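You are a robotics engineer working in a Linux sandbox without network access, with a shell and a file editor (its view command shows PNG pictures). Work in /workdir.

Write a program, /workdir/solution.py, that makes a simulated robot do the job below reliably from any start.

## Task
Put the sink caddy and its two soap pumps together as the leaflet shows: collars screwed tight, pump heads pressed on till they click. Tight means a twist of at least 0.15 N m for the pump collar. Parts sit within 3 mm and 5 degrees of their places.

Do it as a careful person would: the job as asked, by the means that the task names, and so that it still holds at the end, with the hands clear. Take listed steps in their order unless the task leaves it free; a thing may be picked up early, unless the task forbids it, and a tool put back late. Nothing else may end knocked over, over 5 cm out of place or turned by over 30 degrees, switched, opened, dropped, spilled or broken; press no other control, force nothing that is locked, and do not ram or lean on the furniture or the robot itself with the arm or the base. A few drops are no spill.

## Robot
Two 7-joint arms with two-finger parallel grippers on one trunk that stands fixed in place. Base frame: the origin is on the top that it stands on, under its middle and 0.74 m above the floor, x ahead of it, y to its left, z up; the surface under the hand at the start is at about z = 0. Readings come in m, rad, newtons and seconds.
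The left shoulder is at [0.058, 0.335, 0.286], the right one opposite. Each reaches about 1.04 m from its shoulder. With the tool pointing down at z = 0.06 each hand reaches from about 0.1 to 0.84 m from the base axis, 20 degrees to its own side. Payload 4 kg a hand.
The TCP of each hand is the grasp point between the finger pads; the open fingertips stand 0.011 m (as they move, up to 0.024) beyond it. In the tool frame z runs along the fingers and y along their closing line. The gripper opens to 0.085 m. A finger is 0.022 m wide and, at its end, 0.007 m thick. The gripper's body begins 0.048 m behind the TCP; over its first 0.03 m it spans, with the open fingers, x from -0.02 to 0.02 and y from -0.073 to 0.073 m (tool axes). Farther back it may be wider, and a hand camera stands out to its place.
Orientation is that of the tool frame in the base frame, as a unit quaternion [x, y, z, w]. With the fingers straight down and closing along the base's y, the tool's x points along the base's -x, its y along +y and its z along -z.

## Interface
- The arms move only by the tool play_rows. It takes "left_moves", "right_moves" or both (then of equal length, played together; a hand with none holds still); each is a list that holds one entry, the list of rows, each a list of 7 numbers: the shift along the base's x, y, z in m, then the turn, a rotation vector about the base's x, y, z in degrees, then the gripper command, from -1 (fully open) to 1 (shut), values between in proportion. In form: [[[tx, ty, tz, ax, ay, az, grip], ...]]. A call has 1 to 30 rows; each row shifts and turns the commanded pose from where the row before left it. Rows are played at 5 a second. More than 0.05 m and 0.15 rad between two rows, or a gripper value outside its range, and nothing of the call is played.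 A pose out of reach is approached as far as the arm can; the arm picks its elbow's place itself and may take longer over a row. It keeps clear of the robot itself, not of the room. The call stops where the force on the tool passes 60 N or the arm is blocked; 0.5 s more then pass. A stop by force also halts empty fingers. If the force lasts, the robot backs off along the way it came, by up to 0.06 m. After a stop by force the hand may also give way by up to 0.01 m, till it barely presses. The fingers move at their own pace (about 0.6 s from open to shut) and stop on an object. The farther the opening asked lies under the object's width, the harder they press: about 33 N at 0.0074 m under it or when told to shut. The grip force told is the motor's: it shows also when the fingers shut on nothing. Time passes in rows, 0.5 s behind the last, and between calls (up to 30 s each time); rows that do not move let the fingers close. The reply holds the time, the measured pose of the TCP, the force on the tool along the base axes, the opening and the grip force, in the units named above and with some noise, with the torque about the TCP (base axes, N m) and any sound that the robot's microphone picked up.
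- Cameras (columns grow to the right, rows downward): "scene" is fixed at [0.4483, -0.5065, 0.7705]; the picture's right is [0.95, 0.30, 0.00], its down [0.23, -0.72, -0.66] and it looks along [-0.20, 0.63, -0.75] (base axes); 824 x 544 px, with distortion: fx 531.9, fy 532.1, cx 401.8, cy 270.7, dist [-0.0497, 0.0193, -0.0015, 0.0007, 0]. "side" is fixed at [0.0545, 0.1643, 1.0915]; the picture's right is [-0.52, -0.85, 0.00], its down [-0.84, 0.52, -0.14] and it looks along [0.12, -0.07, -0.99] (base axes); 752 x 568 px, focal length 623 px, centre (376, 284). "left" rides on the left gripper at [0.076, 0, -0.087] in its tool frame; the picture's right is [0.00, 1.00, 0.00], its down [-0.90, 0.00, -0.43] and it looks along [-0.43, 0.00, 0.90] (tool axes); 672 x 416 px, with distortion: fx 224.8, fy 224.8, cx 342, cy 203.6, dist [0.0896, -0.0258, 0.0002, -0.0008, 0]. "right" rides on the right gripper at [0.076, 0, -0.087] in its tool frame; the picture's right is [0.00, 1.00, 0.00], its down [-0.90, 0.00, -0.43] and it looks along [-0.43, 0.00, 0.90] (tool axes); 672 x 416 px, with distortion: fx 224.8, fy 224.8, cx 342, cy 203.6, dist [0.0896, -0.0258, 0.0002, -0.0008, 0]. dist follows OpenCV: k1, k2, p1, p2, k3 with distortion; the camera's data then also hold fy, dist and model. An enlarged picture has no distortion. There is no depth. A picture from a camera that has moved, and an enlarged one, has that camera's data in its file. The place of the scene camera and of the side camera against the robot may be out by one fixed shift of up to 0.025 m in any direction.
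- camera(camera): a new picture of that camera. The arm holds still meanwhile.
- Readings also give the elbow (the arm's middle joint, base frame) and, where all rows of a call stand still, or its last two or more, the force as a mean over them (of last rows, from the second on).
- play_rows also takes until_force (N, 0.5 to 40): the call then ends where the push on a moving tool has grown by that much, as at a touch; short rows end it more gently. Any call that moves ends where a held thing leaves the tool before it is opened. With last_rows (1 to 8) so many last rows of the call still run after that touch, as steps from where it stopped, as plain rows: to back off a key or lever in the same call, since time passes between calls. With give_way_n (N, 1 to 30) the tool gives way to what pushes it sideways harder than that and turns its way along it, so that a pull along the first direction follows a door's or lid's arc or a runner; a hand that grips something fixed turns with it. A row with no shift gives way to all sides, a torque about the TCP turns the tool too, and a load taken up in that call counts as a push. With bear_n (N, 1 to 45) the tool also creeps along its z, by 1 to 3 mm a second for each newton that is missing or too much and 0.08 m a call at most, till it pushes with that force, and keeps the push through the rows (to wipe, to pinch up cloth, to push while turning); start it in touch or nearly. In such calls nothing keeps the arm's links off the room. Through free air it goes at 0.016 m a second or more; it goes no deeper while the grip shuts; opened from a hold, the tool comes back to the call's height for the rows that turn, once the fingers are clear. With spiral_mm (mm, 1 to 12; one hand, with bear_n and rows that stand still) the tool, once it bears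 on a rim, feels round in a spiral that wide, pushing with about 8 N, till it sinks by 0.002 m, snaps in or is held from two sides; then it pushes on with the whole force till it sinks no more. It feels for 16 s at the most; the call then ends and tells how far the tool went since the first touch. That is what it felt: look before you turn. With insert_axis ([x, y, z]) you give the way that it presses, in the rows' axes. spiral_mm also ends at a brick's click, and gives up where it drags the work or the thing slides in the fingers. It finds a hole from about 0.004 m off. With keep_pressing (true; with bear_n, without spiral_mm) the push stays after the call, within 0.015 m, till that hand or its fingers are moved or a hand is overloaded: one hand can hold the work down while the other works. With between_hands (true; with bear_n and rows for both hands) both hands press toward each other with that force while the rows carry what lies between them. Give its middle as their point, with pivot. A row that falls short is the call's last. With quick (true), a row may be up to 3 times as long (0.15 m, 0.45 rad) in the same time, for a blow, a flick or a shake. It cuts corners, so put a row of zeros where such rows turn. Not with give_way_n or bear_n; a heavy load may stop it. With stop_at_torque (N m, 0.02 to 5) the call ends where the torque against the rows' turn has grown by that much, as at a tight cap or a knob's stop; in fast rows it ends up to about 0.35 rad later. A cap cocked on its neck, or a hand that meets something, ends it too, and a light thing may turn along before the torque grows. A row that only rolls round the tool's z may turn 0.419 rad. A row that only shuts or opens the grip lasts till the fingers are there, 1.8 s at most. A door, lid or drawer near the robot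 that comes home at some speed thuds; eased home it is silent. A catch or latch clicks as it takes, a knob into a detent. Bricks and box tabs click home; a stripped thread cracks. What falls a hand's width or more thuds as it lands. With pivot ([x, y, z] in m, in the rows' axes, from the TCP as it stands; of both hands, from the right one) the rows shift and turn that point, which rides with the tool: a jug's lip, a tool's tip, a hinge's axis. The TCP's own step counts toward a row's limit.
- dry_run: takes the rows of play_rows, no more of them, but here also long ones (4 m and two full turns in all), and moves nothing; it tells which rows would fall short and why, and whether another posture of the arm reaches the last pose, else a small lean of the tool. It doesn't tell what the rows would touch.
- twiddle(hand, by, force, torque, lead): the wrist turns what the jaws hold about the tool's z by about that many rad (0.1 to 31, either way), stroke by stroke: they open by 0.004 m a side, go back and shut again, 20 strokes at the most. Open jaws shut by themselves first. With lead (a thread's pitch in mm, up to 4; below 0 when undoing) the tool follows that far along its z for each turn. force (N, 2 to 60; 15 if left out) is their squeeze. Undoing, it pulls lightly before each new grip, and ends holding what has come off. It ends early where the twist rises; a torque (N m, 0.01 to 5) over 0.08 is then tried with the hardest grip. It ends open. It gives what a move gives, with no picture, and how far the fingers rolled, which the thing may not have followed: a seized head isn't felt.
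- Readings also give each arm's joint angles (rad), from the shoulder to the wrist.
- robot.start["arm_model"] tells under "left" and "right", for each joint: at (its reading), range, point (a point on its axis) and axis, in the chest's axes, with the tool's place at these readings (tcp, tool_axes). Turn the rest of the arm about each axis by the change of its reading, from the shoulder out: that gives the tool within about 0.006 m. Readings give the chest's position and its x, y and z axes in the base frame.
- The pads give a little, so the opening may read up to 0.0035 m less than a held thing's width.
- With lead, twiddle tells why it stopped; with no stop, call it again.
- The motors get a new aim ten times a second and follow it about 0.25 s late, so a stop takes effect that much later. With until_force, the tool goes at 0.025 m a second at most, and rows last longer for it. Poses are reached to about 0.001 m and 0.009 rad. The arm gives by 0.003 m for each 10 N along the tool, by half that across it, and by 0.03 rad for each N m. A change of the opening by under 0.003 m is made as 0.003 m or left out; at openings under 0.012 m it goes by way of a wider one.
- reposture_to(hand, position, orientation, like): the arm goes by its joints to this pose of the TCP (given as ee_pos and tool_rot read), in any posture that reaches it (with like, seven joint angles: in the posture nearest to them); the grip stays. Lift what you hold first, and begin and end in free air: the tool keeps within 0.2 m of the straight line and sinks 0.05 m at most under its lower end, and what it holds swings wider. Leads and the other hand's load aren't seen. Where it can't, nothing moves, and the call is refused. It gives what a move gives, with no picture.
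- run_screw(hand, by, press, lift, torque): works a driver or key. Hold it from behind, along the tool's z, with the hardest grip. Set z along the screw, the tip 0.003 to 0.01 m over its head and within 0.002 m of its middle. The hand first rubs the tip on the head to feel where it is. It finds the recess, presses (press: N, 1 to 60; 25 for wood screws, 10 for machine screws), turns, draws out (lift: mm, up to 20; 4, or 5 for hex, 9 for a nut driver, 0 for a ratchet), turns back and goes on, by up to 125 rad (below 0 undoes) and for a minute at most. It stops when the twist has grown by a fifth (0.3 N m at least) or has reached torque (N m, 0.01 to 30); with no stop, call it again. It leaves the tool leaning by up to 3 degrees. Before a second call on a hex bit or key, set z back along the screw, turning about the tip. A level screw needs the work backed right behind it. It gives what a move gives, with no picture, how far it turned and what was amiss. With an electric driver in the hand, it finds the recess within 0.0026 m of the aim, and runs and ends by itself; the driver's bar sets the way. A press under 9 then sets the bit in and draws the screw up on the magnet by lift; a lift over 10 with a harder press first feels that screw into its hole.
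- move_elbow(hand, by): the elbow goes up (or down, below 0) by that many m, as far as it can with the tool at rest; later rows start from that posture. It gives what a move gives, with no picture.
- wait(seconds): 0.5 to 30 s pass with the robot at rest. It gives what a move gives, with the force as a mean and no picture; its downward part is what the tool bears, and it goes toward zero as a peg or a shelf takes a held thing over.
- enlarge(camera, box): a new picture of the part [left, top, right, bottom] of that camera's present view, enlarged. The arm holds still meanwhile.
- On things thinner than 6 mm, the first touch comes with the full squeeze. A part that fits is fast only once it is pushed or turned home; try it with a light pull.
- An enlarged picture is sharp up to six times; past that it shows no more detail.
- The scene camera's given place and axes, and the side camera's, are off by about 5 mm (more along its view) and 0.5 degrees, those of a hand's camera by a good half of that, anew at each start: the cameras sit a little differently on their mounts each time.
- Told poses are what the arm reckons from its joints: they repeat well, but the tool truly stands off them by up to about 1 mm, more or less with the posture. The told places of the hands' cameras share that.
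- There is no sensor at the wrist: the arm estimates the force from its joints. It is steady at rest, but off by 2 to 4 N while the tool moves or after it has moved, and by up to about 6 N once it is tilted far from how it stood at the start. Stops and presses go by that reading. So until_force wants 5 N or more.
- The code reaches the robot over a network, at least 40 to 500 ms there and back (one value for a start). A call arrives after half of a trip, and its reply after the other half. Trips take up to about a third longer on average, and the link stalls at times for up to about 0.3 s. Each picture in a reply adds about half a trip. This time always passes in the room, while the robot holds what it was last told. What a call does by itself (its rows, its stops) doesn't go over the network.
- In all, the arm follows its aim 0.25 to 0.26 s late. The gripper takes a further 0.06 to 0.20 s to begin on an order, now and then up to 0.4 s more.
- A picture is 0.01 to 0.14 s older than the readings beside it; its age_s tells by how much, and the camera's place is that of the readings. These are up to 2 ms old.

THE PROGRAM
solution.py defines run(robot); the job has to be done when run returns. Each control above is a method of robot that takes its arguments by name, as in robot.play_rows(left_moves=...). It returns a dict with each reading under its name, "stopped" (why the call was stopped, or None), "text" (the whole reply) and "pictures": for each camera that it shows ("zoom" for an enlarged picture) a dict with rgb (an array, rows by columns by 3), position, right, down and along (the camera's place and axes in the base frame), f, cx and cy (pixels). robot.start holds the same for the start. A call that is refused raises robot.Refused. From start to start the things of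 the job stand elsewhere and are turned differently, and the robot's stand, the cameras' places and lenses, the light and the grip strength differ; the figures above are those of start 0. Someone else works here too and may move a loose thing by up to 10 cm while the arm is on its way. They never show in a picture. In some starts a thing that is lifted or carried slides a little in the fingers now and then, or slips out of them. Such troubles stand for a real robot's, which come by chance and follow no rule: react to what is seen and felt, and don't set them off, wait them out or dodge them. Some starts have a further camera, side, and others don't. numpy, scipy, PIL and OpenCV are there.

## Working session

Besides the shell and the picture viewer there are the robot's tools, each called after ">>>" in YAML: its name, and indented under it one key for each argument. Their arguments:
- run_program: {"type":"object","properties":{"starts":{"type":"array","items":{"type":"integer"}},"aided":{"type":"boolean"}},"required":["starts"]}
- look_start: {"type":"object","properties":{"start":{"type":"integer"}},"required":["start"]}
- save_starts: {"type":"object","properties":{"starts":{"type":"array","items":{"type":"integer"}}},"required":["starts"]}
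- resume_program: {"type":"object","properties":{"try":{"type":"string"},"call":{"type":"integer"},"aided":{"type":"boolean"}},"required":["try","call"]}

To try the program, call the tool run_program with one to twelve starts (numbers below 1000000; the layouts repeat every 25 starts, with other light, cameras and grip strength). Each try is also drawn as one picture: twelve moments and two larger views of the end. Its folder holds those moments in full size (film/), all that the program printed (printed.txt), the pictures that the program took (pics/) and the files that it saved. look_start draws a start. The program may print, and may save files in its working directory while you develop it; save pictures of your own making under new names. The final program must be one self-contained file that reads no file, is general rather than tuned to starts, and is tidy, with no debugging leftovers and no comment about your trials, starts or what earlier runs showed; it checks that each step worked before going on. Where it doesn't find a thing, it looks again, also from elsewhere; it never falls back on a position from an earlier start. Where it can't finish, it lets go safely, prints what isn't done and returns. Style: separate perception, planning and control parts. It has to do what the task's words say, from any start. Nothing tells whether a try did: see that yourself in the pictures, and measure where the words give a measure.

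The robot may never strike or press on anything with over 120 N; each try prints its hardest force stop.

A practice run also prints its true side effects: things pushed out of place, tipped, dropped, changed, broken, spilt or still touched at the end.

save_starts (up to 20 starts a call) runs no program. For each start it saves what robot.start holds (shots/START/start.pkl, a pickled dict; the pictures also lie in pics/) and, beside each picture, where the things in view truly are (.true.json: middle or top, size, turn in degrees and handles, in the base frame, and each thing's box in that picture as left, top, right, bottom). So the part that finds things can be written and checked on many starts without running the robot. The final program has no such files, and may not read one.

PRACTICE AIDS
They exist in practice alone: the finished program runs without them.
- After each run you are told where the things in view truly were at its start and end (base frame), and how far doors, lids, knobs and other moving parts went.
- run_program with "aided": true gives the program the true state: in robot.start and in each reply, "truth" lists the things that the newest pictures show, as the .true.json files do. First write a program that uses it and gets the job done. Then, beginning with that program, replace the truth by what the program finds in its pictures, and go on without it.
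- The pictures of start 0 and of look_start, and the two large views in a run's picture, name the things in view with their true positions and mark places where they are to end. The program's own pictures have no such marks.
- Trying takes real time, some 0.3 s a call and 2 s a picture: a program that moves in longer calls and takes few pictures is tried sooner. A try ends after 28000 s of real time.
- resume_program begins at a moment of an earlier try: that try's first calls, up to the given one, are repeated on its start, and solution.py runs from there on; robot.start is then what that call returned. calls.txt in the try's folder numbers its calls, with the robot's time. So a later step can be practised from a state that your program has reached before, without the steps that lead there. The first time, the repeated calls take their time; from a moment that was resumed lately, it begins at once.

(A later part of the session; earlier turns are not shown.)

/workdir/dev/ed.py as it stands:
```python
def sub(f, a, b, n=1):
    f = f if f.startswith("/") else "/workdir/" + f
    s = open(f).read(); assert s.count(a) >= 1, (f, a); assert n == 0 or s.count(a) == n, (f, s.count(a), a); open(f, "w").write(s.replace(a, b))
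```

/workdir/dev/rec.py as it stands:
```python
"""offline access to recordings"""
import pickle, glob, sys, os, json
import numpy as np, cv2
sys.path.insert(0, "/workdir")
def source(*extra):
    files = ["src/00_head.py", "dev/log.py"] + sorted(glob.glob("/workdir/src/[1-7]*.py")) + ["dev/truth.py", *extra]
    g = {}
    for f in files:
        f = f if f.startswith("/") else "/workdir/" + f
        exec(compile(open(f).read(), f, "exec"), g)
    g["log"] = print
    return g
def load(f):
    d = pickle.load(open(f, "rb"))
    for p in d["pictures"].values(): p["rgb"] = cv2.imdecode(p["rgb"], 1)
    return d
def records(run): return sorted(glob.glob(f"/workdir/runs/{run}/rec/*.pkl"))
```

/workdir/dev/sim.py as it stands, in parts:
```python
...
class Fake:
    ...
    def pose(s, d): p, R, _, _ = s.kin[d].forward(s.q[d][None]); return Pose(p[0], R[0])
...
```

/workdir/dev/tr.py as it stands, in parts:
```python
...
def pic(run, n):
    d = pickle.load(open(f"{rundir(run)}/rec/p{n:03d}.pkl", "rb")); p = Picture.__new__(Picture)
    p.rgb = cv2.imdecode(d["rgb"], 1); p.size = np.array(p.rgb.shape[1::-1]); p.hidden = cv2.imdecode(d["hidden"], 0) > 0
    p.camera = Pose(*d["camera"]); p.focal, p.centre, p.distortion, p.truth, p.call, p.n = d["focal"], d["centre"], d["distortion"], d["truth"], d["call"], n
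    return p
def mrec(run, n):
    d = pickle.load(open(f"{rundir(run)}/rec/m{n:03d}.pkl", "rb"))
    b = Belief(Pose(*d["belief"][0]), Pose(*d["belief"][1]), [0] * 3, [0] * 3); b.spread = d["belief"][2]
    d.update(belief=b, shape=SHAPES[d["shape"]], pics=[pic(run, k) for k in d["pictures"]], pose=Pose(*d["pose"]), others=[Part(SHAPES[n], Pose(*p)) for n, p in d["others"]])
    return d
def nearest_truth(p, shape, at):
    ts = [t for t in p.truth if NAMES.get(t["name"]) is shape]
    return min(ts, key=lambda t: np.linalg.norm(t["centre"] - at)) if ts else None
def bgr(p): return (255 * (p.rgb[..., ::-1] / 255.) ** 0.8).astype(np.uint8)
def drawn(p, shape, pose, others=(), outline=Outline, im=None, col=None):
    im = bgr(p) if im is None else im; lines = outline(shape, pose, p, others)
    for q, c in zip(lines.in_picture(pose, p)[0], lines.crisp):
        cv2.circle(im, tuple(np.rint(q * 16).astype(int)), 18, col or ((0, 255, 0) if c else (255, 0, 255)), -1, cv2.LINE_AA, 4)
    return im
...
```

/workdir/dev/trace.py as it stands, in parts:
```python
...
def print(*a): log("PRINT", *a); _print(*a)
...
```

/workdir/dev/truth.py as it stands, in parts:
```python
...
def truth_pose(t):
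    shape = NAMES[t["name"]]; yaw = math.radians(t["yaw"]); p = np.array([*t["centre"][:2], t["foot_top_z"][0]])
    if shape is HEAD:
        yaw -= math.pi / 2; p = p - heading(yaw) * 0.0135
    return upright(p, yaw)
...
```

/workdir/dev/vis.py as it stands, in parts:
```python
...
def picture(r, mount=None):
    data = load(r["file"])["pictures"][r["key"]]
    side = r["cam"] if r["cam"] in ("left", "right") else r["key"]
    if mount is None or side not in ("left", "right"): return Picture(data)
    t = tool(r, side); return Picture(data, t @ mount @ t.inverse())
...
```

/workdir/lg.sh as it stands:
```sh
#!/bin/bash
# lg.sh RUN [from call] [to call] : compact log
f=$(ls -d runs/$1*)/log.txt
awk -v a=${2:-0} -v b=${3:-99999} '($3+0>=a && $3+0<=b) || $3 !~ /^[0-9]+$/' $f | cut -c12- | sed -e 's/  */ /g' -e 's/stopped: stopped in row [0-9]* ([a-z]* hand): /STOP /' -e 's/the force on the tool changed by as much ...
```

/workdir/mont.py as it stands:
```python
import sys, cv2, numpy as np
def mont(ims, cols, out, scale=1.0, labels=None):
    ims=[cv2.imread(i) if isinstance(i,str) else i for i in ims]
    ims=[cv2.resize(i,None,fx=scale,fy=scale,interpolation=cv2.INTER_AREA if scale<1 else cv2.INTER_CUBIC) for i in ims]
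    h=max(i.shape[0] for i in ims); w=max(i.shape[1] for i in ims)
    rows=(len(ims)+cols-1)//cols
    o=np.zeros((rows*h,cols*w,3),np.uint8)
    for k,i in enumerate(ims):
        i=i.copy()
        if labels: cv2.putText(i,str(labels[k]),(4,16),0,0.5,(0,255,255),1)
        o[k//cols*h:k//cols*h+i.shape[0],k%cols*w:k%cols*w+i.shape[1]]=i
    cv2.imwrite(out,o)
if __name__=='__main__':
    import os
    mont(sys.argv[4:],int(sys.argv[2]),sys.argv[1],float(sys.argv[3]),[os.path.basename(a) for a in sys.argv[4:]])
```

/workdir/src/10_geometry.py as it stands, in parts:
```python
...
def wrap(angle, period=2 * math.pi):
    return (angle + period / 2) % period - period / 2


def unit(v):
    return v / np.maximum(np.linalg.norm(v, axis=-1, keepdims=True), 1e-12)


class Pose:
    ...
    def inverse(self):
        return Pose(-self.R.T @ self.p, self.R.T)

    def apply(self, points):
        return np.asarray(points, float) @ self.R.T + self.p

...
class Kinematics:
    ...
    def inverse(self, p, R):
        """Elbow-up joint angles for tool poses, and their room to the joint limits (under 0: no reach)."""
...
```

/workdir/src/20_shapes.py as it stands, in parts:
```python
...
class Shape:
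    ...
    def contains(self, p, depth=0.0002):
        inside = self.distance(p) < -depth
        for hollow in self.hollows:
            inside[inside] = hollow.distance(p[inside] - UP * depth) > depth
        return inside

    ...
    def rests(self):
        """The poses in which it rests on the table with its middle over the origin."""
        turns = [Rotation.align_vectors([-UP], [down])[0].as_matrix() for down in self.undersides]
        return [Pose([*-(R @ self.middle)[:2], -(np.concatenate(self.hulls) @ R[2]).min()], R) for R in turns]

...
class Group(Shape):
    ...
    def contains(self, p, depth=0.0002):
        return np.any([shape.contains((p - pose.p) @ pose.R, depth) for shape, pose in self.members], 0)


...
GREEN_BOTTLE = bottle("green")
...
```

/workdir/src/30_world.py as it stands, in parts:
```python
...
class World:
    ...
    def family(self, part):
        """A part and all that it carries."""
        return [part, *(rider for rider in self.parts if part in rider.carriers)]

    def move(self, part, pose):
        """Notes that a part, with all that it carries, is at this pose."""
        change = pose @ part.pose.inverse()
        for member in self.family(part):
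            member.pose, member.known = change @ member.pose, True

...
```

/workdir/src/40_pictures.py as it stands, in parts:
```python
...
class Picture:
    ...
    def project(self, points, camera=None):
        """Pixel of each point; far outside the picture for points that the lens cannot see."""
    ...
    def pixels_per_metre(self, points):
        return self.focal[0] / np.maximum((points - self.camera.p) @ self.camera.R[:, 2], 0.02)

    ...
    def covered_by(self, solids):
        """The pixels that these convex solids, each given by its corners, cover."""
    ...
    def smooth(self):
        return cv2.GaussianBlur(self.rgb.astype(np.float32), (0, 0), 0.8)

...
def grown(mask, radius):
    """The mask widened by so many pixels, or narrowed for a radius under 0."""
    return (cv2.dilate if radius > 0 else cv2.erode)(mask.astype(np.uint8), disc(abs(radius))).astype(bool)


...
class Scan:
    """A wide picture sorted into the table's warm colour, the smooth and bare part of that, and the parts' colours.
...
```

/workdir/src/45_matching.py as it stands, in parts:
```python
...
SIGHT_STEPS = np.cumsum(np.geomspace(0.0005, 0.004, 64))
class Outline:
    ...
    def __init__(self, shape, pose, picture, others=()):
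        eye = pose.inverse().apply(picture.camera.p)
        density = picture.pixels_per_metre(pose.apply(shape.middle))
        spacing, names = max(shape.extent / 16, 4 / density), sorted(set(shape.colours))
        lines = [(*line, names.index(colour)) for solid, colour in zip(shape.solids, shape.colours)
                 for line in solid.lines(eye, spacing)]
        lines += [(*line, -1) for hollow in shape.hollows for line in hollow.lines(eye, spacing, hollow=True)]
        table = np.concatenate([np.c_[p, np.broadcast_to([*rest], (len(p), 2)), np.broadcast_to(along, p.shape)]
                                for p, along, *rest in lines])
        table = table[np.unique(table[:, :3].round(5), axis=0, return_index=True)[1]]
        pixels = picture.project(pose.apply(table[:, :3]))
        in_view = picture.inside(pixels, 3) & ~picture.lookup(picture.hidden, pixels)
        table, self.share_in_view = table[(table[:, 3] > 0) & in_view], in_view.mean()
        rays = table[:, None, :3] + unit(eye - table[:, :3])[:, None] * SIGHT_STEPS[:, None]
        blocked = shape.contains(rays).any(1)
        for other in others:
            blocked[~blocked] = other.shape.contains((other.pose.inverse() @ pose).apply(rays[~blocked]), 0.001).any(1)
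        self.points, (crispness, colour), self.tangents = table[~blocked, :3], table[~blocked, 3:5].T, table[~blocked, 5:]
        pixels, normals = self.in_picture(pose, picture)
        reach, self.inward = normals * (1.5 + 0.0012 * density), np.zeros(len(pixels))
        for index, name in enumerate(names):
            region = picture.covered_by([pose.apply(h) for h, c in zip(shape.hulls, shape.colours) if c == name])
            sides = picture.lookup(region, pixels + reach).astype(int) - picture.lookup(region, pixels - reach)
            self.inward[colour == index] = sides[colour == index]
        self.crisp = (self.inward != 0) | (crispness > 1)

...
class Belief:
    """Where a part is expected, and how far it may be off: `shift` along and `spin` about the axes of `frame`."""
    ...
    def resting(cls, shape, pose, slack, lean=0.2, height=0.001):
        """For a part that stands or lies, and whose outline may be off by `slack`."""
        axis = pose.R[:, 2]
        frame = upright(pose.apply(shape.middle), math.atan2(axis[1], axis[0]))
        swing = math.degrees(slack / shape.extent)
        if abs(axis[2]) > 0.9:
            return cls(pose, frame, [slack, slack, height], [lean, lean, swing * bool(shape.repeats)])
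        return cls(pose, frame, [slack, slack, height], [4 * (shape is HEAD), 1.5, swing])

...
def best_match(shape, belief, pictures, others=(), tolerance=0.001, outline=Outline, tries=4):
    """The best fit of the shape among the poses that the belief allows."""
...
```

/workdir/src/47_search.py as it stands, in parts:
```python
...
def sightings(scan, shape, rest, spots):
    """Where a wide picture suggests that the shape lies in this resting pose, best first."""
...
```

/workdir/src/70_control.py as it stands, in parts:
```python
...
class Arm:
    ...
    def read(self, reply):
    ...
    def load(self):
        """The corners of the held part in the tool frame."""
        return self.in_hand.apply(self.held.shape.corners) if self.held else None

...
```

```bash
cd /workdir; sed -i 's/awk -v a=\(.*\) || \$3 !~ \/^\[0-9\]+\$\/'"'"'/awk -v a=\1 \&\& $3 ~ \/^[0-9]+$\/'"'"'/' lg.sh; cat lg.sh | tail -1 | cut -c1-130; W=200 ./lg.sh 022_start25 615 650 | grep -v bear_out | cut -c1-170 | tail -22;  W=200 ./lg.sh 022_start26 | grep "scan\|green\|PRINT" | cut -c1-110
```

```text
awk -v a=${2:-0} -v b=${3:-99999} '($3+0>=a && $3+0<=b) && $3 ~ /^[0-9]+$/' $f | cut -c12- | sed -e 's/  */ /g' -e 's/stopped: sto
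 618 1209 scan p189 right [ 0.5023 -0.1686 0.34 ]
 619 1209 carved 27 (array([1., 0., 0.]), np.float64(0.73))
 619 1209 STEP head for the green bottle
 620 1217 dock get head right [ 0.5542 -0.059 -0.0003] tilt -0 cost 1.1
 624 1228 m172 measure head sup ['0.85'] change 0.8 -0.3 -0.1 -0.0 0.0 -0.6 err -0.3 0.3 -0.4 yaw 0.4 tilt 0.0/0
 626 1231 m173 measure head sup ['0.84', '0.76'] change 0.3 -0.1 1.0 -0.0 0.0 -0.1 err -0.4 -0.0 0.6 yaw 0.3 tilt 0.1/0
 631 1239 grip head 0.0255
 633 1242 dock put head right [0.3753 0.0922 0.1477] tilt -0 cost 0.7
 635 1246 route right 3 off 0.07
 638 1249 m174 measure plunger sup ['0.53'] change -1.3 -1.2 0.1 -0.3 0.7 0.0 err 0.2 0.7 -0.5 yaw 0.0 tilt 0.9/0
 640 1251 m175 measure plunger sup ['0.54', '0.45'] change -0.1 -0.0 0.5 -0.1 0.4 -0.0 err 0.2 0.8 0.0 yaw 0.0 tilt 1.4/0
 641 1251 m176 measure_held head sup ['0.85'] change -0.3 -0.0 0.4 0.0 0.1 -0.8 err 0.1 0.4 0.4 yaw 0.5 tilt 0.4/0
 641 1251 m177 measure_held head sup ['0.87'] change -0.6 -0.0 0.7 0.0 0.0 -0.8 err -0.0 0.6 0.0 yaw 0.4 tilt 0.3/0
 643 1256 STOP touch {'until_force': 6.0} [0.3744 0.0936 0.1866] F [-0.6, 0.0, 1.9]
 643 1256 lower (0.02, 0.0) {'step': 0.002} left 9.7
 644 1261 HEARD ['heard: snap']
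 646 1264 confirm head for the green bottle [ 0. 0. -0.] yaw 0.0
 646 1264 PRINT Setback: the right arm was stopped: it fell short of its aim.
 648 1267 STEP head for the green bottle
 648 1267 STEP cup
 649 1275 dock get cup right [ 0.2066 0.3807 -0.0002] tilt -15 cost 0.8
 3 0 scan p002 left [ 0.376 -0.0135 0.2565]
 9 0 m007 bear_out green bottle sup ['0.18'] change 2.6 4.6 0.1 0.0 0.0 -1.6 err 324.3 759.1 0.1 yaw 35.6 tilt
 30 0 scan p029 right [ 0.2062 -0.7812 0.277 ]
 32 0 m028 bear_out green bottle sup ['0.34'] change 3.8 -3.2 0.1 0.0 -0.0 5.0 err 3.0 3.5 0.1 yaw -14.0 tilt 
 48 43 scan p046 right [-0.0354 -0.4941 0.3395]
 49 43 m043 bear_out green bottle sup ['0.39'] change -0.2 3.7 -0.4 0.1 -0.1 4.3 err 2.9 -0.3 -0.4 yaw 30.3 ti
 50 43 m044 bear_out green bottle sup ['0.17'] change 1.8 0.7 0.1 0.0 -0.0 -0.0 err -37.1 52.7 0.1 yaw -41.5 t
 63 57 scan p060 left [0.2055 0.2085 0.3402]
 72 71 scan p067 left [0.2496 0.6595 0.34 ]
 80 79 scan p074 left [0.2501 0.6587 0.3398]
 89 92 scan p081 right [ 0.5014 -0.4904 0.3393]
 90 92 m074 bear_out green bottle sup ['0.17'] change -4.6 0.1 0.3 0.0 0.0 -1.8 err 53.2 44.4 0.3 yaw -9.6 til
 94 98 scan p085 right [ 0.4169 -0.4599 0.3409]
 95 98 m077 bear_out green bottle sup ['0.58'] change 2.0 -7.4 0.4 -0.1 -0.1 3.1 err 1.0 7.4 0.4 yaw -15.9 til
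 97 101 scan p087 left [0.3402 0.8147 0.3397]
 99 106 scan p088 right [ 0.3509 -0.0853 0.3397]
 100 106 m078 bear_out green bottle sup ['0.21'] change 2.5 3.0 -0.1 -0.0 0.0 3.6 err 337.1 588.0 -0.1 yaw 29.
 101 106 m079 bear_out green bottle sup ['0.18'] change 2.6 -0.3 -0.0 -0.0 -0.0 0.8 err 323.1 752.6 -0.0 yaw 2
 103 111 scan p091 left [0.2382 0.3951 0.3403]
 106 120 scan p092 right [-0.0067 -0.7039 0.3396]
 108 125 scan p093 right [ 0.4887 -0.6909 0.3406]
 110 130 scan p094 left [0.1574 0.8819 0.3394]
 116 147 scan p095 left [-0.2309 0.0852 0.3397]
 119 154 scan p096 right [ 0.4195 -0.0268 0.3399]
 121 159 scan p097 right [ 0.3506 -0.5746 0.3399]
 127 174 scan p098 left [0.4891 0.6905 0.34 ]
 130 181 scan p099 right [-0.0854 -0.4517 0.3401]
 131 181 m080 bear_out green bottle sup ['0.42'] change 4.5 -2.4 0.3 0.0 -0.1 -0.6 err -13.7 13.3 0.3 yaw -42.
 133 186 scan p101 right [ 0.158 -0.8814 0.3402]
 135 193 scan p102 left [0.2498 0.6592 0.3403]
 138 198 scan p103 left [-0.0856 0.4515 0.3398]
 142 210 scan p104 left [ 0.4887 -0.0302 0.3399]
 144 214 scan p105 right [ 0.3504 -0.5739 0.3397]
 145 214 m081 bear_out green bottle sup ['0.29'] change -2.8 1.3 0.1 -0.0 -0.0 -1.5 err 334.8 603.3 -25.8 yaw 
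 147 218 scan p107 left [0.4165 0.2009 0.3395]
 150 226 scan p108 left [-0.0064 0.704 0.3398]
 153 234 scan p109 right [ 0.2055 -0.2085 0.3405]
 154 234 m082 bear_out green bottle sup ['0.19'] change 0.3 3.4 0.1 0.0 0.0 1.1 err 336.2 576.9 0.1 yaw 38.3 t
 155 234 m083 bear_out green bottle sup ['0.08'] change 2.8 -0.5 0.1 -0.0 -0.0 0.3 err 359.2 582.2 -25.8 yaw -
 158 242 scan p112 left [0.5014 0.4912 0.3402]
 161 250 scan p113 right [ 0.3395 -0.815 0.3397]
 162 250 m084 bear_out green bottle sup ['0.25'] change -0.2 -1.7 -0.1 0.0 -0.2 -0.2 err -24.1 3.2 -26.0 yaw 1
 164 256 scan p115 left [0.4399 0.3299 0.3398]
 166 259 scan p116 right [ 0.3407 -0.8149 0.341 ]
 167 259 m085 bear_out green bottle sup ['0.31'] change 4.3 4.1 0.1 0.0 -0.1 -1.7 err -7.4 3.8 -25.8 yaw 0.8 t
 170 267 scan p118 left [-0.0372 0.8812 0.34 ]
 175 281 scan p119 right [-0.086 -0.2071 0.3399]
 175 281 PRINT Cannot go on: not found: green bottle.
 179 296 PRINT Not done: amber bottle, green bottle, barrel for the amber bottle, barrel for the green bottle,
```

```bash
cd /workdir/dev; python3 - <<'E'
from tr import *
ims, labels = [], []
run = "022_start26"
for n in (28, 43, 77, 80, 85):
    d = mrec(run, n); p = d["pics"][-1]
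    im = bgr(p); im[p.hidden] = (im[p.hidden] * 0.6 + np.array([80, 0, 0])).astype(np.uint8)
    ims.append(drawn(p, d["shape"], d["pose"], d["others"], im=im)); labels.append("m%d %s %.2f" % (n, d["shape"].name, d["support"]))
for n in (29, 92, 101, 113):
    p = pic(run, n); im = bgr(p); im[p.hidden] = (im[p.hidden] * 0.6 + np.array([80, 0, 0])).astype(np.uint8); ims.append(im); labels.append("p%d" % n)
mont(ims, 3, "/workdir/tmp/m1.png", 0.75, labels)
E
sed -n 640,648p ../runs/022_start25/calls.txt
```

```text
640 1251.1 s enlarge
641 1251.9 s enlarge
642 1253.6 s play_rows
643 1256.3 s play_rows
644 1260.9 s play_rows
645 1263.0 s play_rows
646 1264.3 s play_rows
647 1265.4 s play_rows
648 1266.7 s play_rows
```

View /workdir/tmp/m1.png

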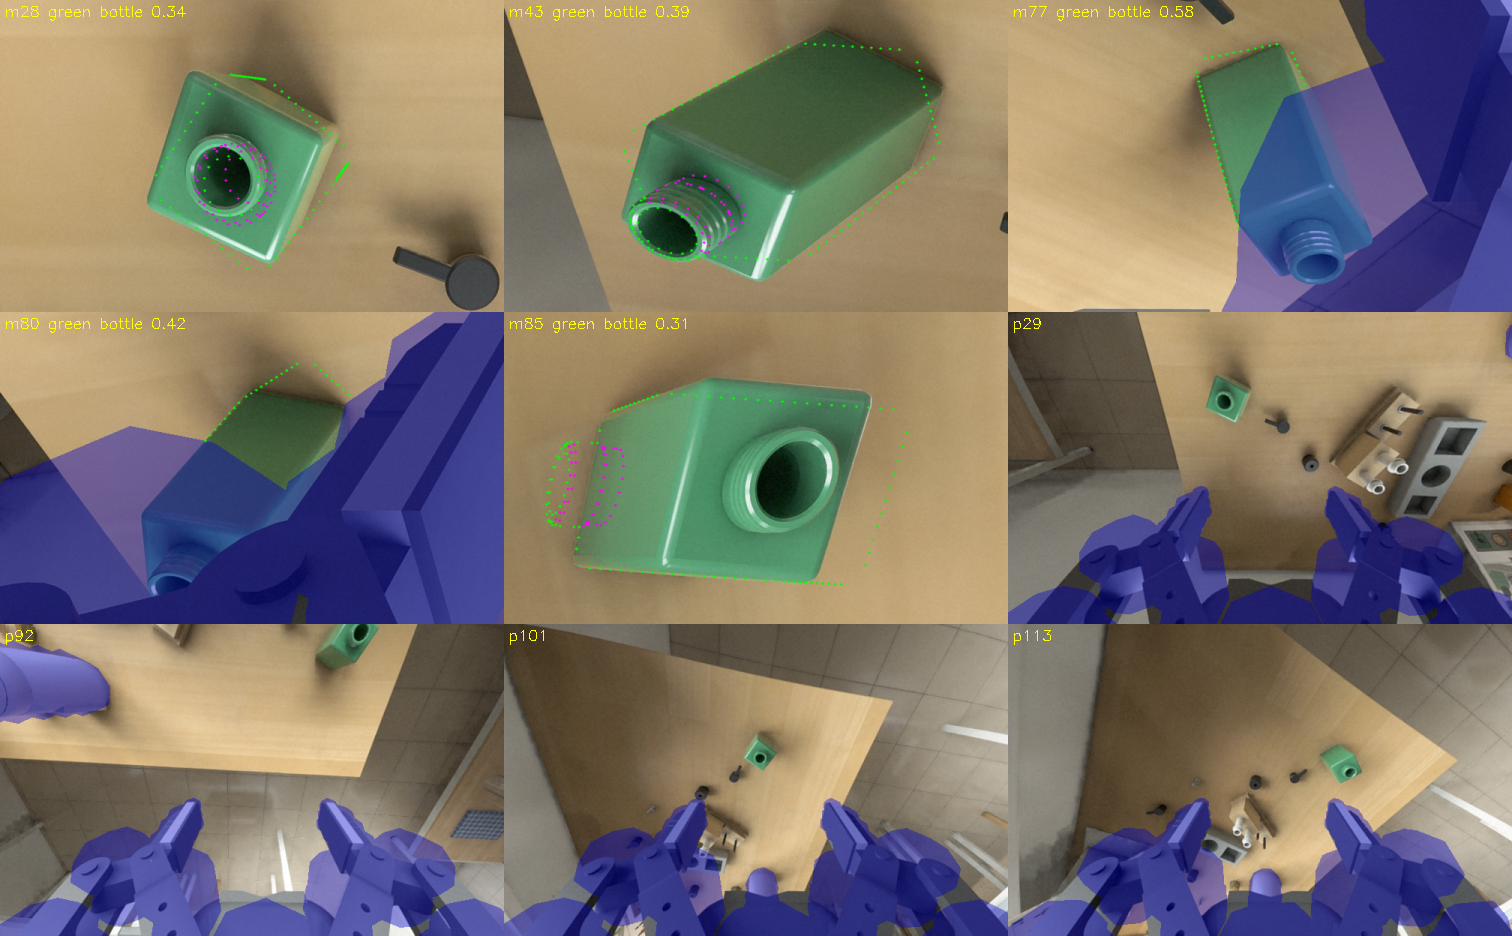

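```bash
cd /workdir/dev; sed -n 120,215p ../src/20_shapes.py; python3 - <<'E'
from tr import *
import time
run = "022_start26"
ims = []
for n in (29, 46, 101, 113):
    p = pic(run, n); s = Scan(p)
    t = nearest_truth(p, GREEN_BOTTLE, np.zeros(3)) or t; P = truth_pose(t)
    c = np.rint(p.project(P.apply(GREEN_BOTTLE.middle))).astype(int); box = np.s_[max(c[1] - 50, 0):c[1] + 50, max(c[0] - 50, 0):c[0] + 50]
    ims += [cv2.resize(bgr(p)[box], (300, 300)), cv2.resize(np.dstack([255 * s.shades["green"], 255 * s.shades["green"], 120 * s.table])[box].astype(np.uint8), (300, 300))]
    spots = np.stack(np.meshgrid(*[np.arange(-.1, .1, .007)] * 2, [0]), -1).reshape(-1, 3) + P.p * [1, 1, 0]
    for g in sightings(s, GREEN_BOTTLE, GREEN_BOTTLE.rests[0], spots): print(n, "%.2f" % g.score, 1000 * (g.pose.p - P.p), "%.0f" % math.degrees(wrap(g.pose.yaw - P.yaw, math.pi / 2)))
mont(ims, 4, "/workdir/tmp/m1.png", 1, [""] * 8)
E
```

```text
    looks the same in one turn about z (0: it is round). The fingers take it across `width`, reaching
    down to one of the heights in `holds`. It can lie on the table with one of `undersides` pointing down.
    """

    def __init__(self, name, pieces, hollows=(), repeats=0, width=None, holds=(), undersides=(FOOT,)):
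        self.name, self.hollows, self.repeats, self.width, self.holds = name, hollows, repeats, width, holds
        self.undersides = undersides
        self.solids = [solid for solids in pieces.values() for solid in solids]
        self.colours = [colour for colour, solids in pieces.items() for _ in solids]
        self.hulls = [solid.hull() for solid in self.solids]
        self.corners = np.unique(np.concatenate([solid.corners() for solid in self.solids]).round(5), axis=0)
        self.height = self.corners[:, 2].max()
        self.middle = UP * self.height / 2
        self.extent = np.linalg.norm(self.corners - self.middle, axis=1).max() + 0.002

    def distance(self, p):
        return functools.reduce(np.minimum, (solid.distance(p) for solid in self.solids))

    def contains(self, p, depth=0.0002):
        inside = self.distance(p) < -depth
        for hollow in self.hollows:
            inside[inside] = hollow.distance(p[inside] - UP * depth) > depth
        return inside

    def turns(self, count=36):
        """The turns about z that leave the part looking the same."""
        return np.arange(self.repeats or count) * 2 * math.pi / (self.repeats or count)

    def rests(self):
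        """The poses in which it rests on the table with its middle over the origin."""
        turns = [Rotation.align_vectors([-UP], [down])[0].as_matrix() for down in self.undersides]
        return [Pose([*-(R @ self.middle)[:2], -(np.concatenate(self.hulls) @ R[2]).min()], R) for R in turns]

    def flesh(self):
        """For each colour, a few points spread through the pieces of that colour that no other colour covers."""
        points = np.random.default_rng(0).uniform(self.corners.min(0), self.corners.max(0), (20000, 3))
        within = {colour: np.min([s.distance(points) for s, c in zip(self.solids, self.colours) if c == colour], 0)
                  for colour in self.colours}
        covered = np.sum([distance < 0.006 for distance in within.values()], 0) > 1
        flesh = {colour: points[(distance < -0.0015) & ~covered][:12] for colour, distance in within.items()}
        return {colour: points for colour, points in flesh.items() if len(points)}


class Group(Shape):
    """Several shapes that stand together, each at its pose."""

    def __init__(self, members, repeats):
        self.members, pieces = members, {}
        for shape, pose in members:
            for colour, solid in zip(shape.colours, shape.solids):
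                pieces.setdefault(colour, []).append(Placed(solid, pose))
        hollows = [Placed(hollow, pose) for shape, pose in members for hollow in shape.hollows]
        super().__init__(members[0][0].name, pieces, hollows, repeats=repeats)

    def contains(self, p, depth=0.0002):
        return np.any([shape.contains((p - pose.p) @ pose.R, depth) for shape, pose in self.members], 0)


def bottle(colour):
    body = Block((-0.0261, -0.0261, 0), (0.0261, 0.0261, 0.086), 0.0045)
    return Shape(colour + " bottle", {colour: [body, *turned((86, 12), (92, 12), (93, 13.1), (103, 13.1), (104, 12))]},
                 turned((70, 9.7), (104, 9.7)), repeats=4, width=0.052, holds=(0.060, 0.048), undersides=(FOOT, SIDE))


POCKET = 0.076
CADDY = Shape("caddy", {"grey": [Block((-0.116, -0.04, 0), (0.116, 0.04, 0.036), 0.004)]},
              [Block((x - 0.027, -0.027, 0.008), (x + 0.027, 0.027, 0.036)) for x in (-POCKET, POCKET)]
              + turned((8, 27), (36, 27)), repeats=2, width=0.08, holds=(0.008,))
AMBER_BOTTLE = bottle("amber")
GREEN_BOTTLE = bottle("green")
BARREL = Shape("barrel", {"white": turned((0, 2.55), (55, 2.55), (62, 8.7), (94.5, 8.7), (94.5, 12.5), (96.6, 12.5),
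                                          (96.6, 8.65), (107.3, 8.65))},
               turned((64, 6.6), (107.3, 6.6)), width=0.0175, holds=(0.099,), undersides=((1, 0, -0.105),))
SPRING = Shape("spring", {"steel": turned((0, 5.8), (25.5, 5.8))}, turned((0, 5), (25.5, 5)),
               width=0.012, holds=(0.014,), undersides=(FOOT, SIDE))
PLUNGER = Shape("plunger", {"white": turned((0, 6.2), (11.8, 6.2)), "black": turned((11.8, 4), (53.4, 4), (54.3, 3.1))},
                width=0.008, holds=(0.030, 0.039), undersides=(FOOT, (1, 0, 0.05)))
COLLAR = Shape("collar", {"black": turned((0, 16.6), (16, 16.6), (16, 16.2), (26.3, 16.2), (30, 14))},
               turned((0, 14), (28, 14), (28, 4.65), (30, 4.65)), width=0.033, holds=(0.008,), undersides=(FOOT, SIDE, TOP))
HEAD = Shape("head", {"black": [*turned((0, 11), (11.5, 11), (15.6, 13), (22, 13), (23.7, 11.55)),
                                Block((0.008, -0.0039, 0.0154), (0.04, 0.0039, 0.0222), 0.0012)]},
             turned((0, 4.2), (11, 4.2)), repeats=1, width=0.026, holds=(0.004,),
             undersides=(FOOT, TOP, (0.23, 0.97, -0.13), (0.23, -0.97, -0.13)))
CUP = Shape("cup", {"mirror": turned((0, 26), (47.6, 26))}, turned((2, 24.2), (47.6, 24.2)),
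            width=0.052, holds=(0.035, 0.02), undersides=(FOOT, SIDE, TOP))
BRUSH = Shape("brush", {"wood": turned((0, 21.4), (28, 18.6), (28, 21), (37.2, 21), (43.8, 10.8), (56.2, 10.8),
                                       (63.3, 16.5), (72.5, 16.5), (80, 12))},
              width=0.0325, holds=(0.058,), undersides=(FOOT, (1, 0, 0.05)))
STAND = Shape("stand", {"wood": [Block((-0.09, -0.03, 0), (0.09, 0.03, 0.01)), Block((0, -0.022, 0), (0.088, 0.022, 0.076)),
                                 Block((-0.084, -0.022, 0), (-0.004, 0.022, 0.024))]}, repeats=1)
STAND_SEATS = [(BARREL, Pose((0.022, 0, 0.018))), (BARREL, Pose((0.0665, 0, 0.018))),
               (PLUNGER, Pose((-0.0245, 0, 0.014))), (PLUNGER, Pose((-0.0645, 0, 0.014)))]
FULL_STAND = Group([(STAND, Pose()), *STAND_SEATS], repeats=1)

29 0.55 [-2.  5.  0.] 3
46 0.53 [-2. -2.  0.] 26
101 0.60 [-2. -2.  0.] 3
113 0.58 [ 5. -2.  0.] 3
```

View /workdir/tmp/m1.png

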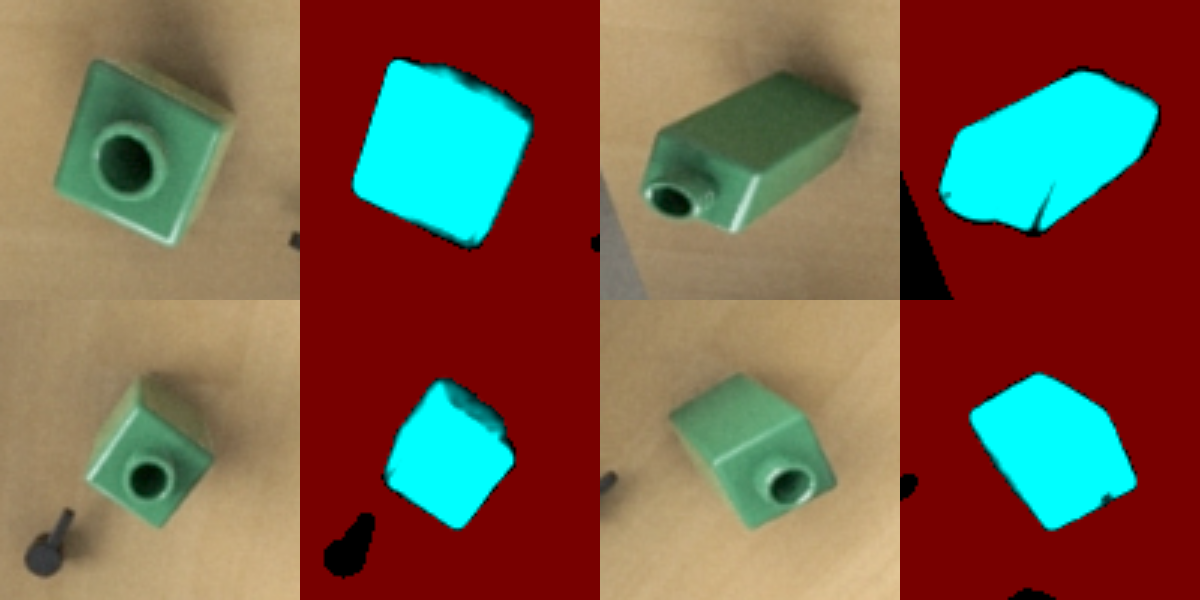

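```bash
cd /workdir/dev; cat ed.py; python3 - <<'E'
from ed import sub
sub("30_world.py", '''        for member in self.family(part):
            member.pose, member.known = change @ member.pose, True''', '''        for member in self.family(part):
            member.pose, member.known = pose if member is part else change @ member.pose, True''')
sub("45_matching.py", '''        swing = math.degrees(slack / shape.extent)
''', '''        swing = math.degrees(1.5 * slack / np.linalg.norm((shape.corners - shape.middle) @ pose.R[:2].T, axis=1).max())
''')
sub("45_matching.py", '''        table, self.share_in_view = table[(table[:, 3] > 0) & in_view], in_view.mean()
        rays = table[:, None, :3] + unit(eye - table[:, :3])[:, None] * SIGHT_STEPS[:, None]
        blocked = shape.contains(rays).any(1)
        for other in others:
            blocked[~blocked] = other.shape.contains((other.pose.inverse() @ pose).apply(rays[~blocked]), 0.001).any(1)
''', '''        table = table[(table[:, 3] > 0) & in_view]
        rays = table[:, None, :3] + unit(eye - table[:, :3])[:, None] * SIGHT_STEPS[:, None]
        blocked = shape.contains(rays).any(1)
        facing = max(1, np.sum(~blocked))
        for other in others:
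            blocked[~blocked] = other.shape.contains((other.pose.inverse() @ pose).apply(rays[~blocked]), 0.001).any(1)
        self.share_in_view = in_view.mean() * np.sum(~blocked) / facing
''')
E
cat > t_bear.py <<'E'
from tr import *
import time
def roughness(picture, shape, pose):
    density = picture.pixels_per_metre(pose.p)
    inside = grown(picture.covered_by([pose.apply(hull) for hull in shape.hulls]), -1 - int(0.0012 * density)) & ~picture.hidden
    light = np.log(picture.smooth.mean(-1) + 10)
    return np.abs(cv2.GaussianBlur(light, (0, 0), 0.0003 * density) - cv2.GaussianBlur(light, (0, 0), 0.0015 * density))[inside].mean() if inside.any() else 0
rows = []
for d_ in sorted(glob.glob("/workdir/runs/0*/rec"))[::-1]:
    run = d_.split("/")[-2]
    for f in sorted(glob.glob(d_ + "/m*.pkl")):
        raw = pickle.load(open(f, "rb"))
        if raw["by"] != "bear_out" or raw["shape"] not in sys.argv[1:]: continue
        n = int(f[-7:-4]); d = mrec(run, n); p = d["pics"][-1]; sh = d["shape"]; t0 = time.time()
        m = best_match(sh, Belief.resting(sh, d["belief"].pose, max(0.005, sh.extent / 14)), [p], d["others"], max(0.0012, sh.extent / 40))
        t = nearest_truth(p, sh, m.pose.apply(sh.middle)); e = np.linalg.norm(t["centre"] - m.pose.apply(sh.middle)) if t else 9
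        if m.support > 0.4 or e < 0.02: print(run, n, sh.name, "TRUE " if e < 0.005 else "near " if e < 0.02 else "false", "old %.2f new %.2f view %.2f rough %.3f lean %.0f dist %.2f  %.2fs" % (d["support"], m.support, m.views[0][1].share_in_view if m.views else 0, roughness(p, sh, m.pose), math.degrees(m.pose.lean), np.linalg.norm(p.camera.p - m.pose.p), time.time() - t0))
E
export OMP_NUM_THREADS=1; python3 t_bear.py spring | sort -k4,4 -s; python3 t_bear.py "green bottle" "amber bottle"| sort -k5,5 -s
```

```text
def sub(f, a, b, n=1):
    f = f if f.startswith("/") else "/workdir/" + f
    s = open(f).read(); assert s.count(a) >= 1, (f, a); assert n == 0 or s.count(a) == n, (f, s.count(a), a); open(f, "w").write(s.replace(a, b))
022_start32 26 spring TRUE  old 0.66 new 0.66 view 1.00 rough 0.089 lean 0 dist 0.46  0.10s
022_start32 34 spring TRUE  old 0.67 new 0.68 view 1.00 rough 0.081 lean 0 dist 0.50  0.10s
022_start26 22 spring TRUE  old 0.70 new 0.70 view 1.00 rough 0.079 lean 0 dist 0.37  0.10s
022_start25 34 spring TRUE  old 0.72 new 0.72 view 1.00 rough 0.106 lean 0 dist 0.46  0.13s
022_start25 107 spring TRUE  old 0.64 new 0.63 view 1.00 rough 0.072 lean 0 dist 0.46  0.10s
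020_start25 33 spring TRUE  old 0.72 new 0.72 view 1.00 rough 0.105 lean 0 dist 0.46  0.12s
020_start25 61 spring TRUE  old 0.70 new 0.70 view 1.00 rough 0.117 lean 0 dist 0.57  0.12s
022_start32 27 spring false old 0.63 new 0.62 view 0.46 rough 0.029 lean 0 dist 0.54  0.12s
022_start32 28 spring false old 0.46 new 0.46 view 0.53 rough 0.006 lean 0 dist 0.63  0.09s
022_start32 29 spring false old 0.46 new 0.46 view 0.48 rough 0.010 lean 0 dist 0.63  0.09s
022_start26 40 spring false old 0.47 new 0.50 view 0.49 rough 0.013 lean 0 dist 0.53  0.09s
022_start26 41 spring false old 0.46 new 0.48 view 0.54 rough 0.012 lean 0 dist 0.55  0.09s
022_start26 53 spring false old 0.49 new 0.50 view 1.00 rough 0.105 lean 0 dist 0.44  0.11s
022_start26 55 spring false old 0.57 new 0.56 view 1.00 rough 0.039 lean 0 dist 0.63  0.10s
022_start25 35 spring false old 0.52 new 0.52 view 0.55 rough 0.010 lean 0 dist 0.46  0.12s
022_start25 87 spring false old 0.60 new 0.59 view 0.79 rough 0.021 lean 90 dist 0.41  0.18s
022_start25 88 spring false old 0.62 new 0.60 view 0.79 rough 0.020 lean 91 dist 0.40  0.18s
022_start25 89 spring false old 0.55 new 0.53 view 1.00 rough 0.010 lean 91 dist 0.40  0.21s
022_start25 90 spring false old 0.60 new 0.61 view 1.00 rough 0.012 lean 91 dist 0.40  0.20s
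022_start25 91 spring false old 0.52 new 0.52 view 1.00 rough 0.019 lean 90 dist 0.41  0.20s
022_start25 93 spring false old 0.62 new 0.63 view 0.42 rough 0.010 lean 90 dist 0.31  0.14s
022_start25 96 spring false old 0.59 new 0.61 view 0.39 rough 0.030 lean 90 dist 0.31  0.14s
022_start25 97 spring false old 0.48 new 0.48 view 1.00 rough 0.124 lean 90 dist 0.69  0.13s
022_start25 98 spring false old 0.48 new 0.48 view 0.65 rough 0.033 lean 90 dist 0.47  0.14s
022_start25 99 spring false old 0.50 new 0.68 view 1.00 rough 0.067 lean 92 dist 0.67  0.13s
022_start25 101 spring false old 0.63 new 0.69 view 1.00 rough 0.018 lean 90 dist 0.27  0.18s
022_start25 102 spring false old 0.68 new 0.70 view 1.00 rough 0.018 lean 90 dist 0.27  0.18s
022_start25 104 spring false old 0.41 new 0.40 view 1.00 rough 0.093 lean 90 dist 0.31  0.21s
022_start25 106 spring false old 0.27 new 0.65 view 1.00 rough 0.022 lean 90 dist 0.28  0.16s
020_start25 34 spring false old 0.47 new 0.48 view 0.55 rough 0.012 lean 0 dist 0.46  0.12s
020_start25 36 spring false old 0.43 new 0.44 view 0.56 rough 0.008 lean 0 dist 0.56  0.08s
020_start25 45 spring false old 0.69 new 0.69 view 0.51 rough 0.041 lean 0 dist 0.55  0.09s
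022_start32 7 amber bottle TRUE  old 0.74 new 0.74 view 1.00 rough 0.028 lean 0 dist 0.57  0.16s
022_start32 23 green bottle TRUE  old 0.69 new 0.69 view 1.00 rough 0.028 lean 0 dist 0.52  0.16s
022_start26 6 amber bottle TRUE  old 0.70 new 0.71 view 1.00 rough 0.025 lean 0 dist 0.41  0.17s
022_start26 28 green bottle TRUE  old 0.34 new 0.29 view 1.00 rough 0.050 lean 0 dist 0.37  0.15s
022_start26 43 green bottle TRUE  old 0.39 new 0.47 view 1.00 rough 0.031 lean 0 dist 0.61  0.16s
022_start26 77 green bottle TRUE  old 0.58 new 0.64 view 0.26 rough 0.015 lean 0 dist 0.68  0.11s
022_start25 29 green bottle TRUE  old 0.72 new 0.72 view 1.00 rough 0.027 lean 0 dist 0.44  0.14s
022_start25 39 amber bottle TRUE  old 0.59 new 0.60 view 1.00 rough 0.024 lean 0 dist 0.66  0.16s
020_start25 28 green bottle TRUE  old 0.71 new 0.71 view 1.00 rough 0.027 lean 0 dist 0.44  0.14s
020_start25 40 amber bottle TRUE  old 0.67 new 0.68 view 0.96 rough 0.024 lean 0 dist 0.66  0.15s
022_start26 80 green bottle false old 0.42 new 0.42 view 0.19 rough 0.018 lean 0 dist 0.65  0.10sTraceback (most recent call last):
  File "<stdin>", line 2, in <module>
  File "/workdir/dev/ed.py", line 3, in sub
    s = open(f).read(); assert s.count(a) >= 1, (f, a); assert n == 0 or s.count(a) == n, (f, s.count(a), a); open(f, "w").write(s.replace(a, b))
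        ~~~~^^^
FileNotFoundError: [Errno 2] No such file or directory: '/workdir/30_world.py'
```

```bash
cd /workdir/dev; cat > ed.py <<'E'
import glob
def sub(f, a, b, n=1):
    f = f if f.startswith("/") else glob.glob("/workdir/src/%s*.py" % f)[0] if f.isdigit() else "/workdir/" + f
    s = open(f).read(); assert s.count(a) >= 1, (f, a); assert n == 0 or s.count(a) == n, (f, s.count(a), a); open(f, "w").write(s.replace(a, b))
E
python3 - <<'E'
from ed import sub
sub("30", '''        for member in self.family(part):
            member.pose, member.known = change @ member.pose, True''', '''        for member in self.family(part):
            member.pose, member.known = pose if member is part else change @ member.pose, True''')
sub("45", '''        swing = math.degrees(slack / shape.extent)
''', '''        swing = math.degrees(1.5 * slack / np.linalg.norm((shape.corners - shape.middle) @ pose.R[:2].T, axis=1).max())
''')
sub("45", '''        table, self.share_in_view = table[(table[:, 3] > 0) & in_view], in_view.mean()
        rays = table[:, None, :3] + unit(eye - table[:, :3])[:, None] * SIGHT_STEPS[:, None]
        blocked = shape.contains(rays).any(1)
        for other in others:
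            blocked[~blocked] = other.shape.contains((other.pose.inverse() @ pose).apply(rays[~blocked]), 0.001).any(1)
''', '''        table = table[(table[:, 3] > 0) & in_view]
        rays = table[:, None, :3] + unit(eye - table[:, :3])[:, None] * SIGHT_STEPS[:, None]
        blocked = shape.contains(rays).any(1)
        facing = max(1, np.sum(~blocked))
        for other in others:
            blocked[~blocked] = other.shape.contains((other.pose.inverse() @ pose).apply(rays[~blocked]), 0.001).any(1)
        self.share_in_view = in_view.mean() * np.sum(~blocked) / facing
''')
E
export OMP_NUM_THREADS=1; python3 t_bear.py spring | awk '$8>0.45 && $10>0.6 && $4=="false"'; python3 t_bear.py "green bottle" "amber bottle" caddy head "full stand" cup brush collar | awk '{ if ($0 ~ /TRUE/ || $(NF-9)>0.48) print}' | cut -c5- | sort -k3,3 -s | awk '{$(NF-4)=""; $(NF-3)=""; $(NF-5)=""; $(NF-6)=""; print}'
python3 - <<'E'
from tr import *
ims, labels = [], []
for run, ms in (("022_start26", [53, 55]), ("022_start25", [97, 99])):
    for n in ms:
        d = mrec(run, n); p = d["pics"][-1]
        ims.append(drawn(p, d["shape"], d["pose"], d["others"])); labels.append("m%d %s %.2f" % (n, d["shape"].name, d["support"]))
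mont(ims, 4, "/workdir/tmp/m1.png", 0.55, labels)
E
```

```text
022_start26 53 spring false old 0.49 new 0.50 view 1.00 rough 0.105 lean 0 dist 0.44  0.11s
022_start25 87 spring false old 0.60 new 0.59 view 0.79 rough 0.021 lean 90 dist 0.41  0.22s
022_start25 88 spring false old 0.62 new 0.60 view 0.79 rough 0.020 lean 90 dist 0.40  0.22s
022_start25 89 spring false old 0.55 new 0.54 view 1.00 rough 0.010 lean 92 dist 0.40  0.29s
022_start25 90 spring false old 0.60 new 0.58 view 1.00 rough 0.011 lean 91 dist 0.40  0.27s
022_start25 91 spring false old 0.52 new 0.52 view 1.00 rough 0.019 lean 90 dist 0.41  0.26s
022_start25 98 spring false old 0.48 new 0.48 view 0.65 rough 0.033 lean 90 dist 0.47  0.19s
start32 7 amber bottle TRUE old 0.74 new 0.74 view 1.00     dist 0.57 0.20s
start26 6 amber bottle TRUE old 0.70 new 0.71 view 1.00     dist 0.41 0.20s
start25 39 amber bottle TRUE old 0.59 new 0.67 view 0.97     dist 0.66 0.22s
start25 40 amber bottle TRUE old 0.67 new 0.69 view 0.96     dist 0.66 0.20s
start32 9 brush TRUE old 0.72 new 0.73 view 1.00     dist 0.49 0.10s
start26 75 brush TRUE old 0.62 new 0.62 view 1.00     dist 0.66 0.10s
start25 9 brush TRUE old 0.61 new 0.60 view 1.00     dist 0.41 0.11s
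start25 8 brush TRUE old 0.59 new 0.59 view 1.00     dist 0.41 0.12s
start32 21 caddy TRUE old 0.91 new 0.90 view 1.00     dist 0.57 0.16s
start32 38 caddy TRUE old 0.40 new 0.94 view 0.56     dist 0.22 0.20s
start32 40 caddy TRUE old 0.91 new 0.91 view 1.00     dist 0.43 0.13s
start26 2 caddy TRUE old 0.90 new 0.90 view 0.67     dist 0.54 0.11s
start25 2 caddy TRUE old 0.86 new 0.87 view 0.49     dist 0.54 0.14s
start25 26 caddy TRUE old 0.87 new 0.87 view 0.84     dist 0.36 0.13s
start25 2 caddy TRUE old 0.86 new 0.85 view 0.49     dist 0.54 0.15s
start25 25 caddy TRUE old 0.86 new 0.86 view 0.84     dist 0.36 0.13s
start32 15 collar TRUE old 0.67 new 0.67 view 1.00     dist 0.65 0.12s
start32 31 collar TRUE old 0.62 new 0.62 view 1.00     dist 0.45 0.10s
start26 18 collar TRUE old 0.70 new 0.70 view 1.00     dist 0.42 0.15s
start26 39 collar TRUE old 0.77 new 0.77 view 1.00     dist 0.41 0.14s
start25 17 collar TRUE old 0.74 new 0.74 view 1.00     dist 0.41 0.14s
start25 49 collar TRUE old 0.76 new 0.76 view 1.00     dist 0.64 0.13s
start25 16 collar TRUE old 0.73 new 0.73 view 1.00     dist 0.41 0.14s
start25 59 collar false old 0.46 new 0.49 view 0.33     dist 0.66 0.11s
start25 79 collar false old 0.14 new 0.53 view 0.30     dist 0.66 0.17s
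start25 86 collar TRUE old 0.73 new 0.73 view 1.00     dist 0.58 0.15s
start32 10 cup TRUE old 0.87 new 0.87 view 1.00     dist 0.45 0.11s
start26 49 cup TRUE old 0.83 new 0.83 view 1.00     dist 0.53 0.11s
start25 40 cup TRUE old 0.82 new 0.81 view 1.00     dist 0.55 0.13s
start25 180 cup TRUE old 0.74 new 0.74 view 1.00     dist 0.23 0.10s
start25 41 cup TRUE old 0.83 new 0.83 view 1.00     dist 0.55 0.13s
start32 23 green bottle TRUE old 0.69 new 0.69 view 1.00     dist 0.52 0.19s
start26 28 green bottle TRUE old 0.34 new 0.77 view 1.00     dist 0.37 0.17s
start26 43 green bottle TRUE old 0.39 new 0.69 view 1.00     dist 0.61 0.21s
start26 77 green bottle near old 0.58 new 0.59 view 0.28     dist 0.68 0.13s
start25 29 green bottle TRUE old 0.72 new 0.72 view 1.00     dist 0.44 0.18s
start25 28 green bottle TRUE old 0.71 new 0.71 view 1.00     dist 0.44 0.18s
start32 24 head near old 0.69 new 0.70 view 1.00     dist 0.49 0.23s
start32 25 head near old 0.75 new 0.76 view 1.00     dist 0.47 0.23s
start26 35 head near old 0.82 new 0.81 view 1.00     dist 0.38 0.23s
start26 76 head near old 0.74 new 0.74 view 1.00     dist 0.44 0.22s
start25 13 head near old 0.79 new 0.79 view 1.00     dist 0.38 0.22s
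start25 33 head near old 0.84 new 0.84 view 1.00     dist 0.41 0.21s
start25 152 head near old 0.89 new 0.89 view 1.00     dist 0.26 0.22s
start25 155 head near old 0.52 new 0.51 view 1.00     dist 0.24 0.23s
start25 171 head near old 0.76 new 0.77 view 1.00     dist 0.45 0.21s
start25 12 head near old 0.79 new 0.80 view 1.00     dist 0.38 0.26s
start25 32 head near old 0.84 new 0.84 view 1.00     dist 0.41 0.22s
start32 22 stand false old 0.53 new 0.53 view 1.00     dist 0.48 0.35s
start32 64 stand false old 0.58 new 0.59 view 1.00     dist 0.34 0.44s
start26 27 stand false old 0.58 new 0.60 view 1.00     dist 0.44 0.37s
start25 50 stand false old 0.77 new 0.77 view 1.00     dist 0.44 0.38s
start25 58 stand false old 0.57 new 0.57 view 1.00     dist 0.47 0.34s
```

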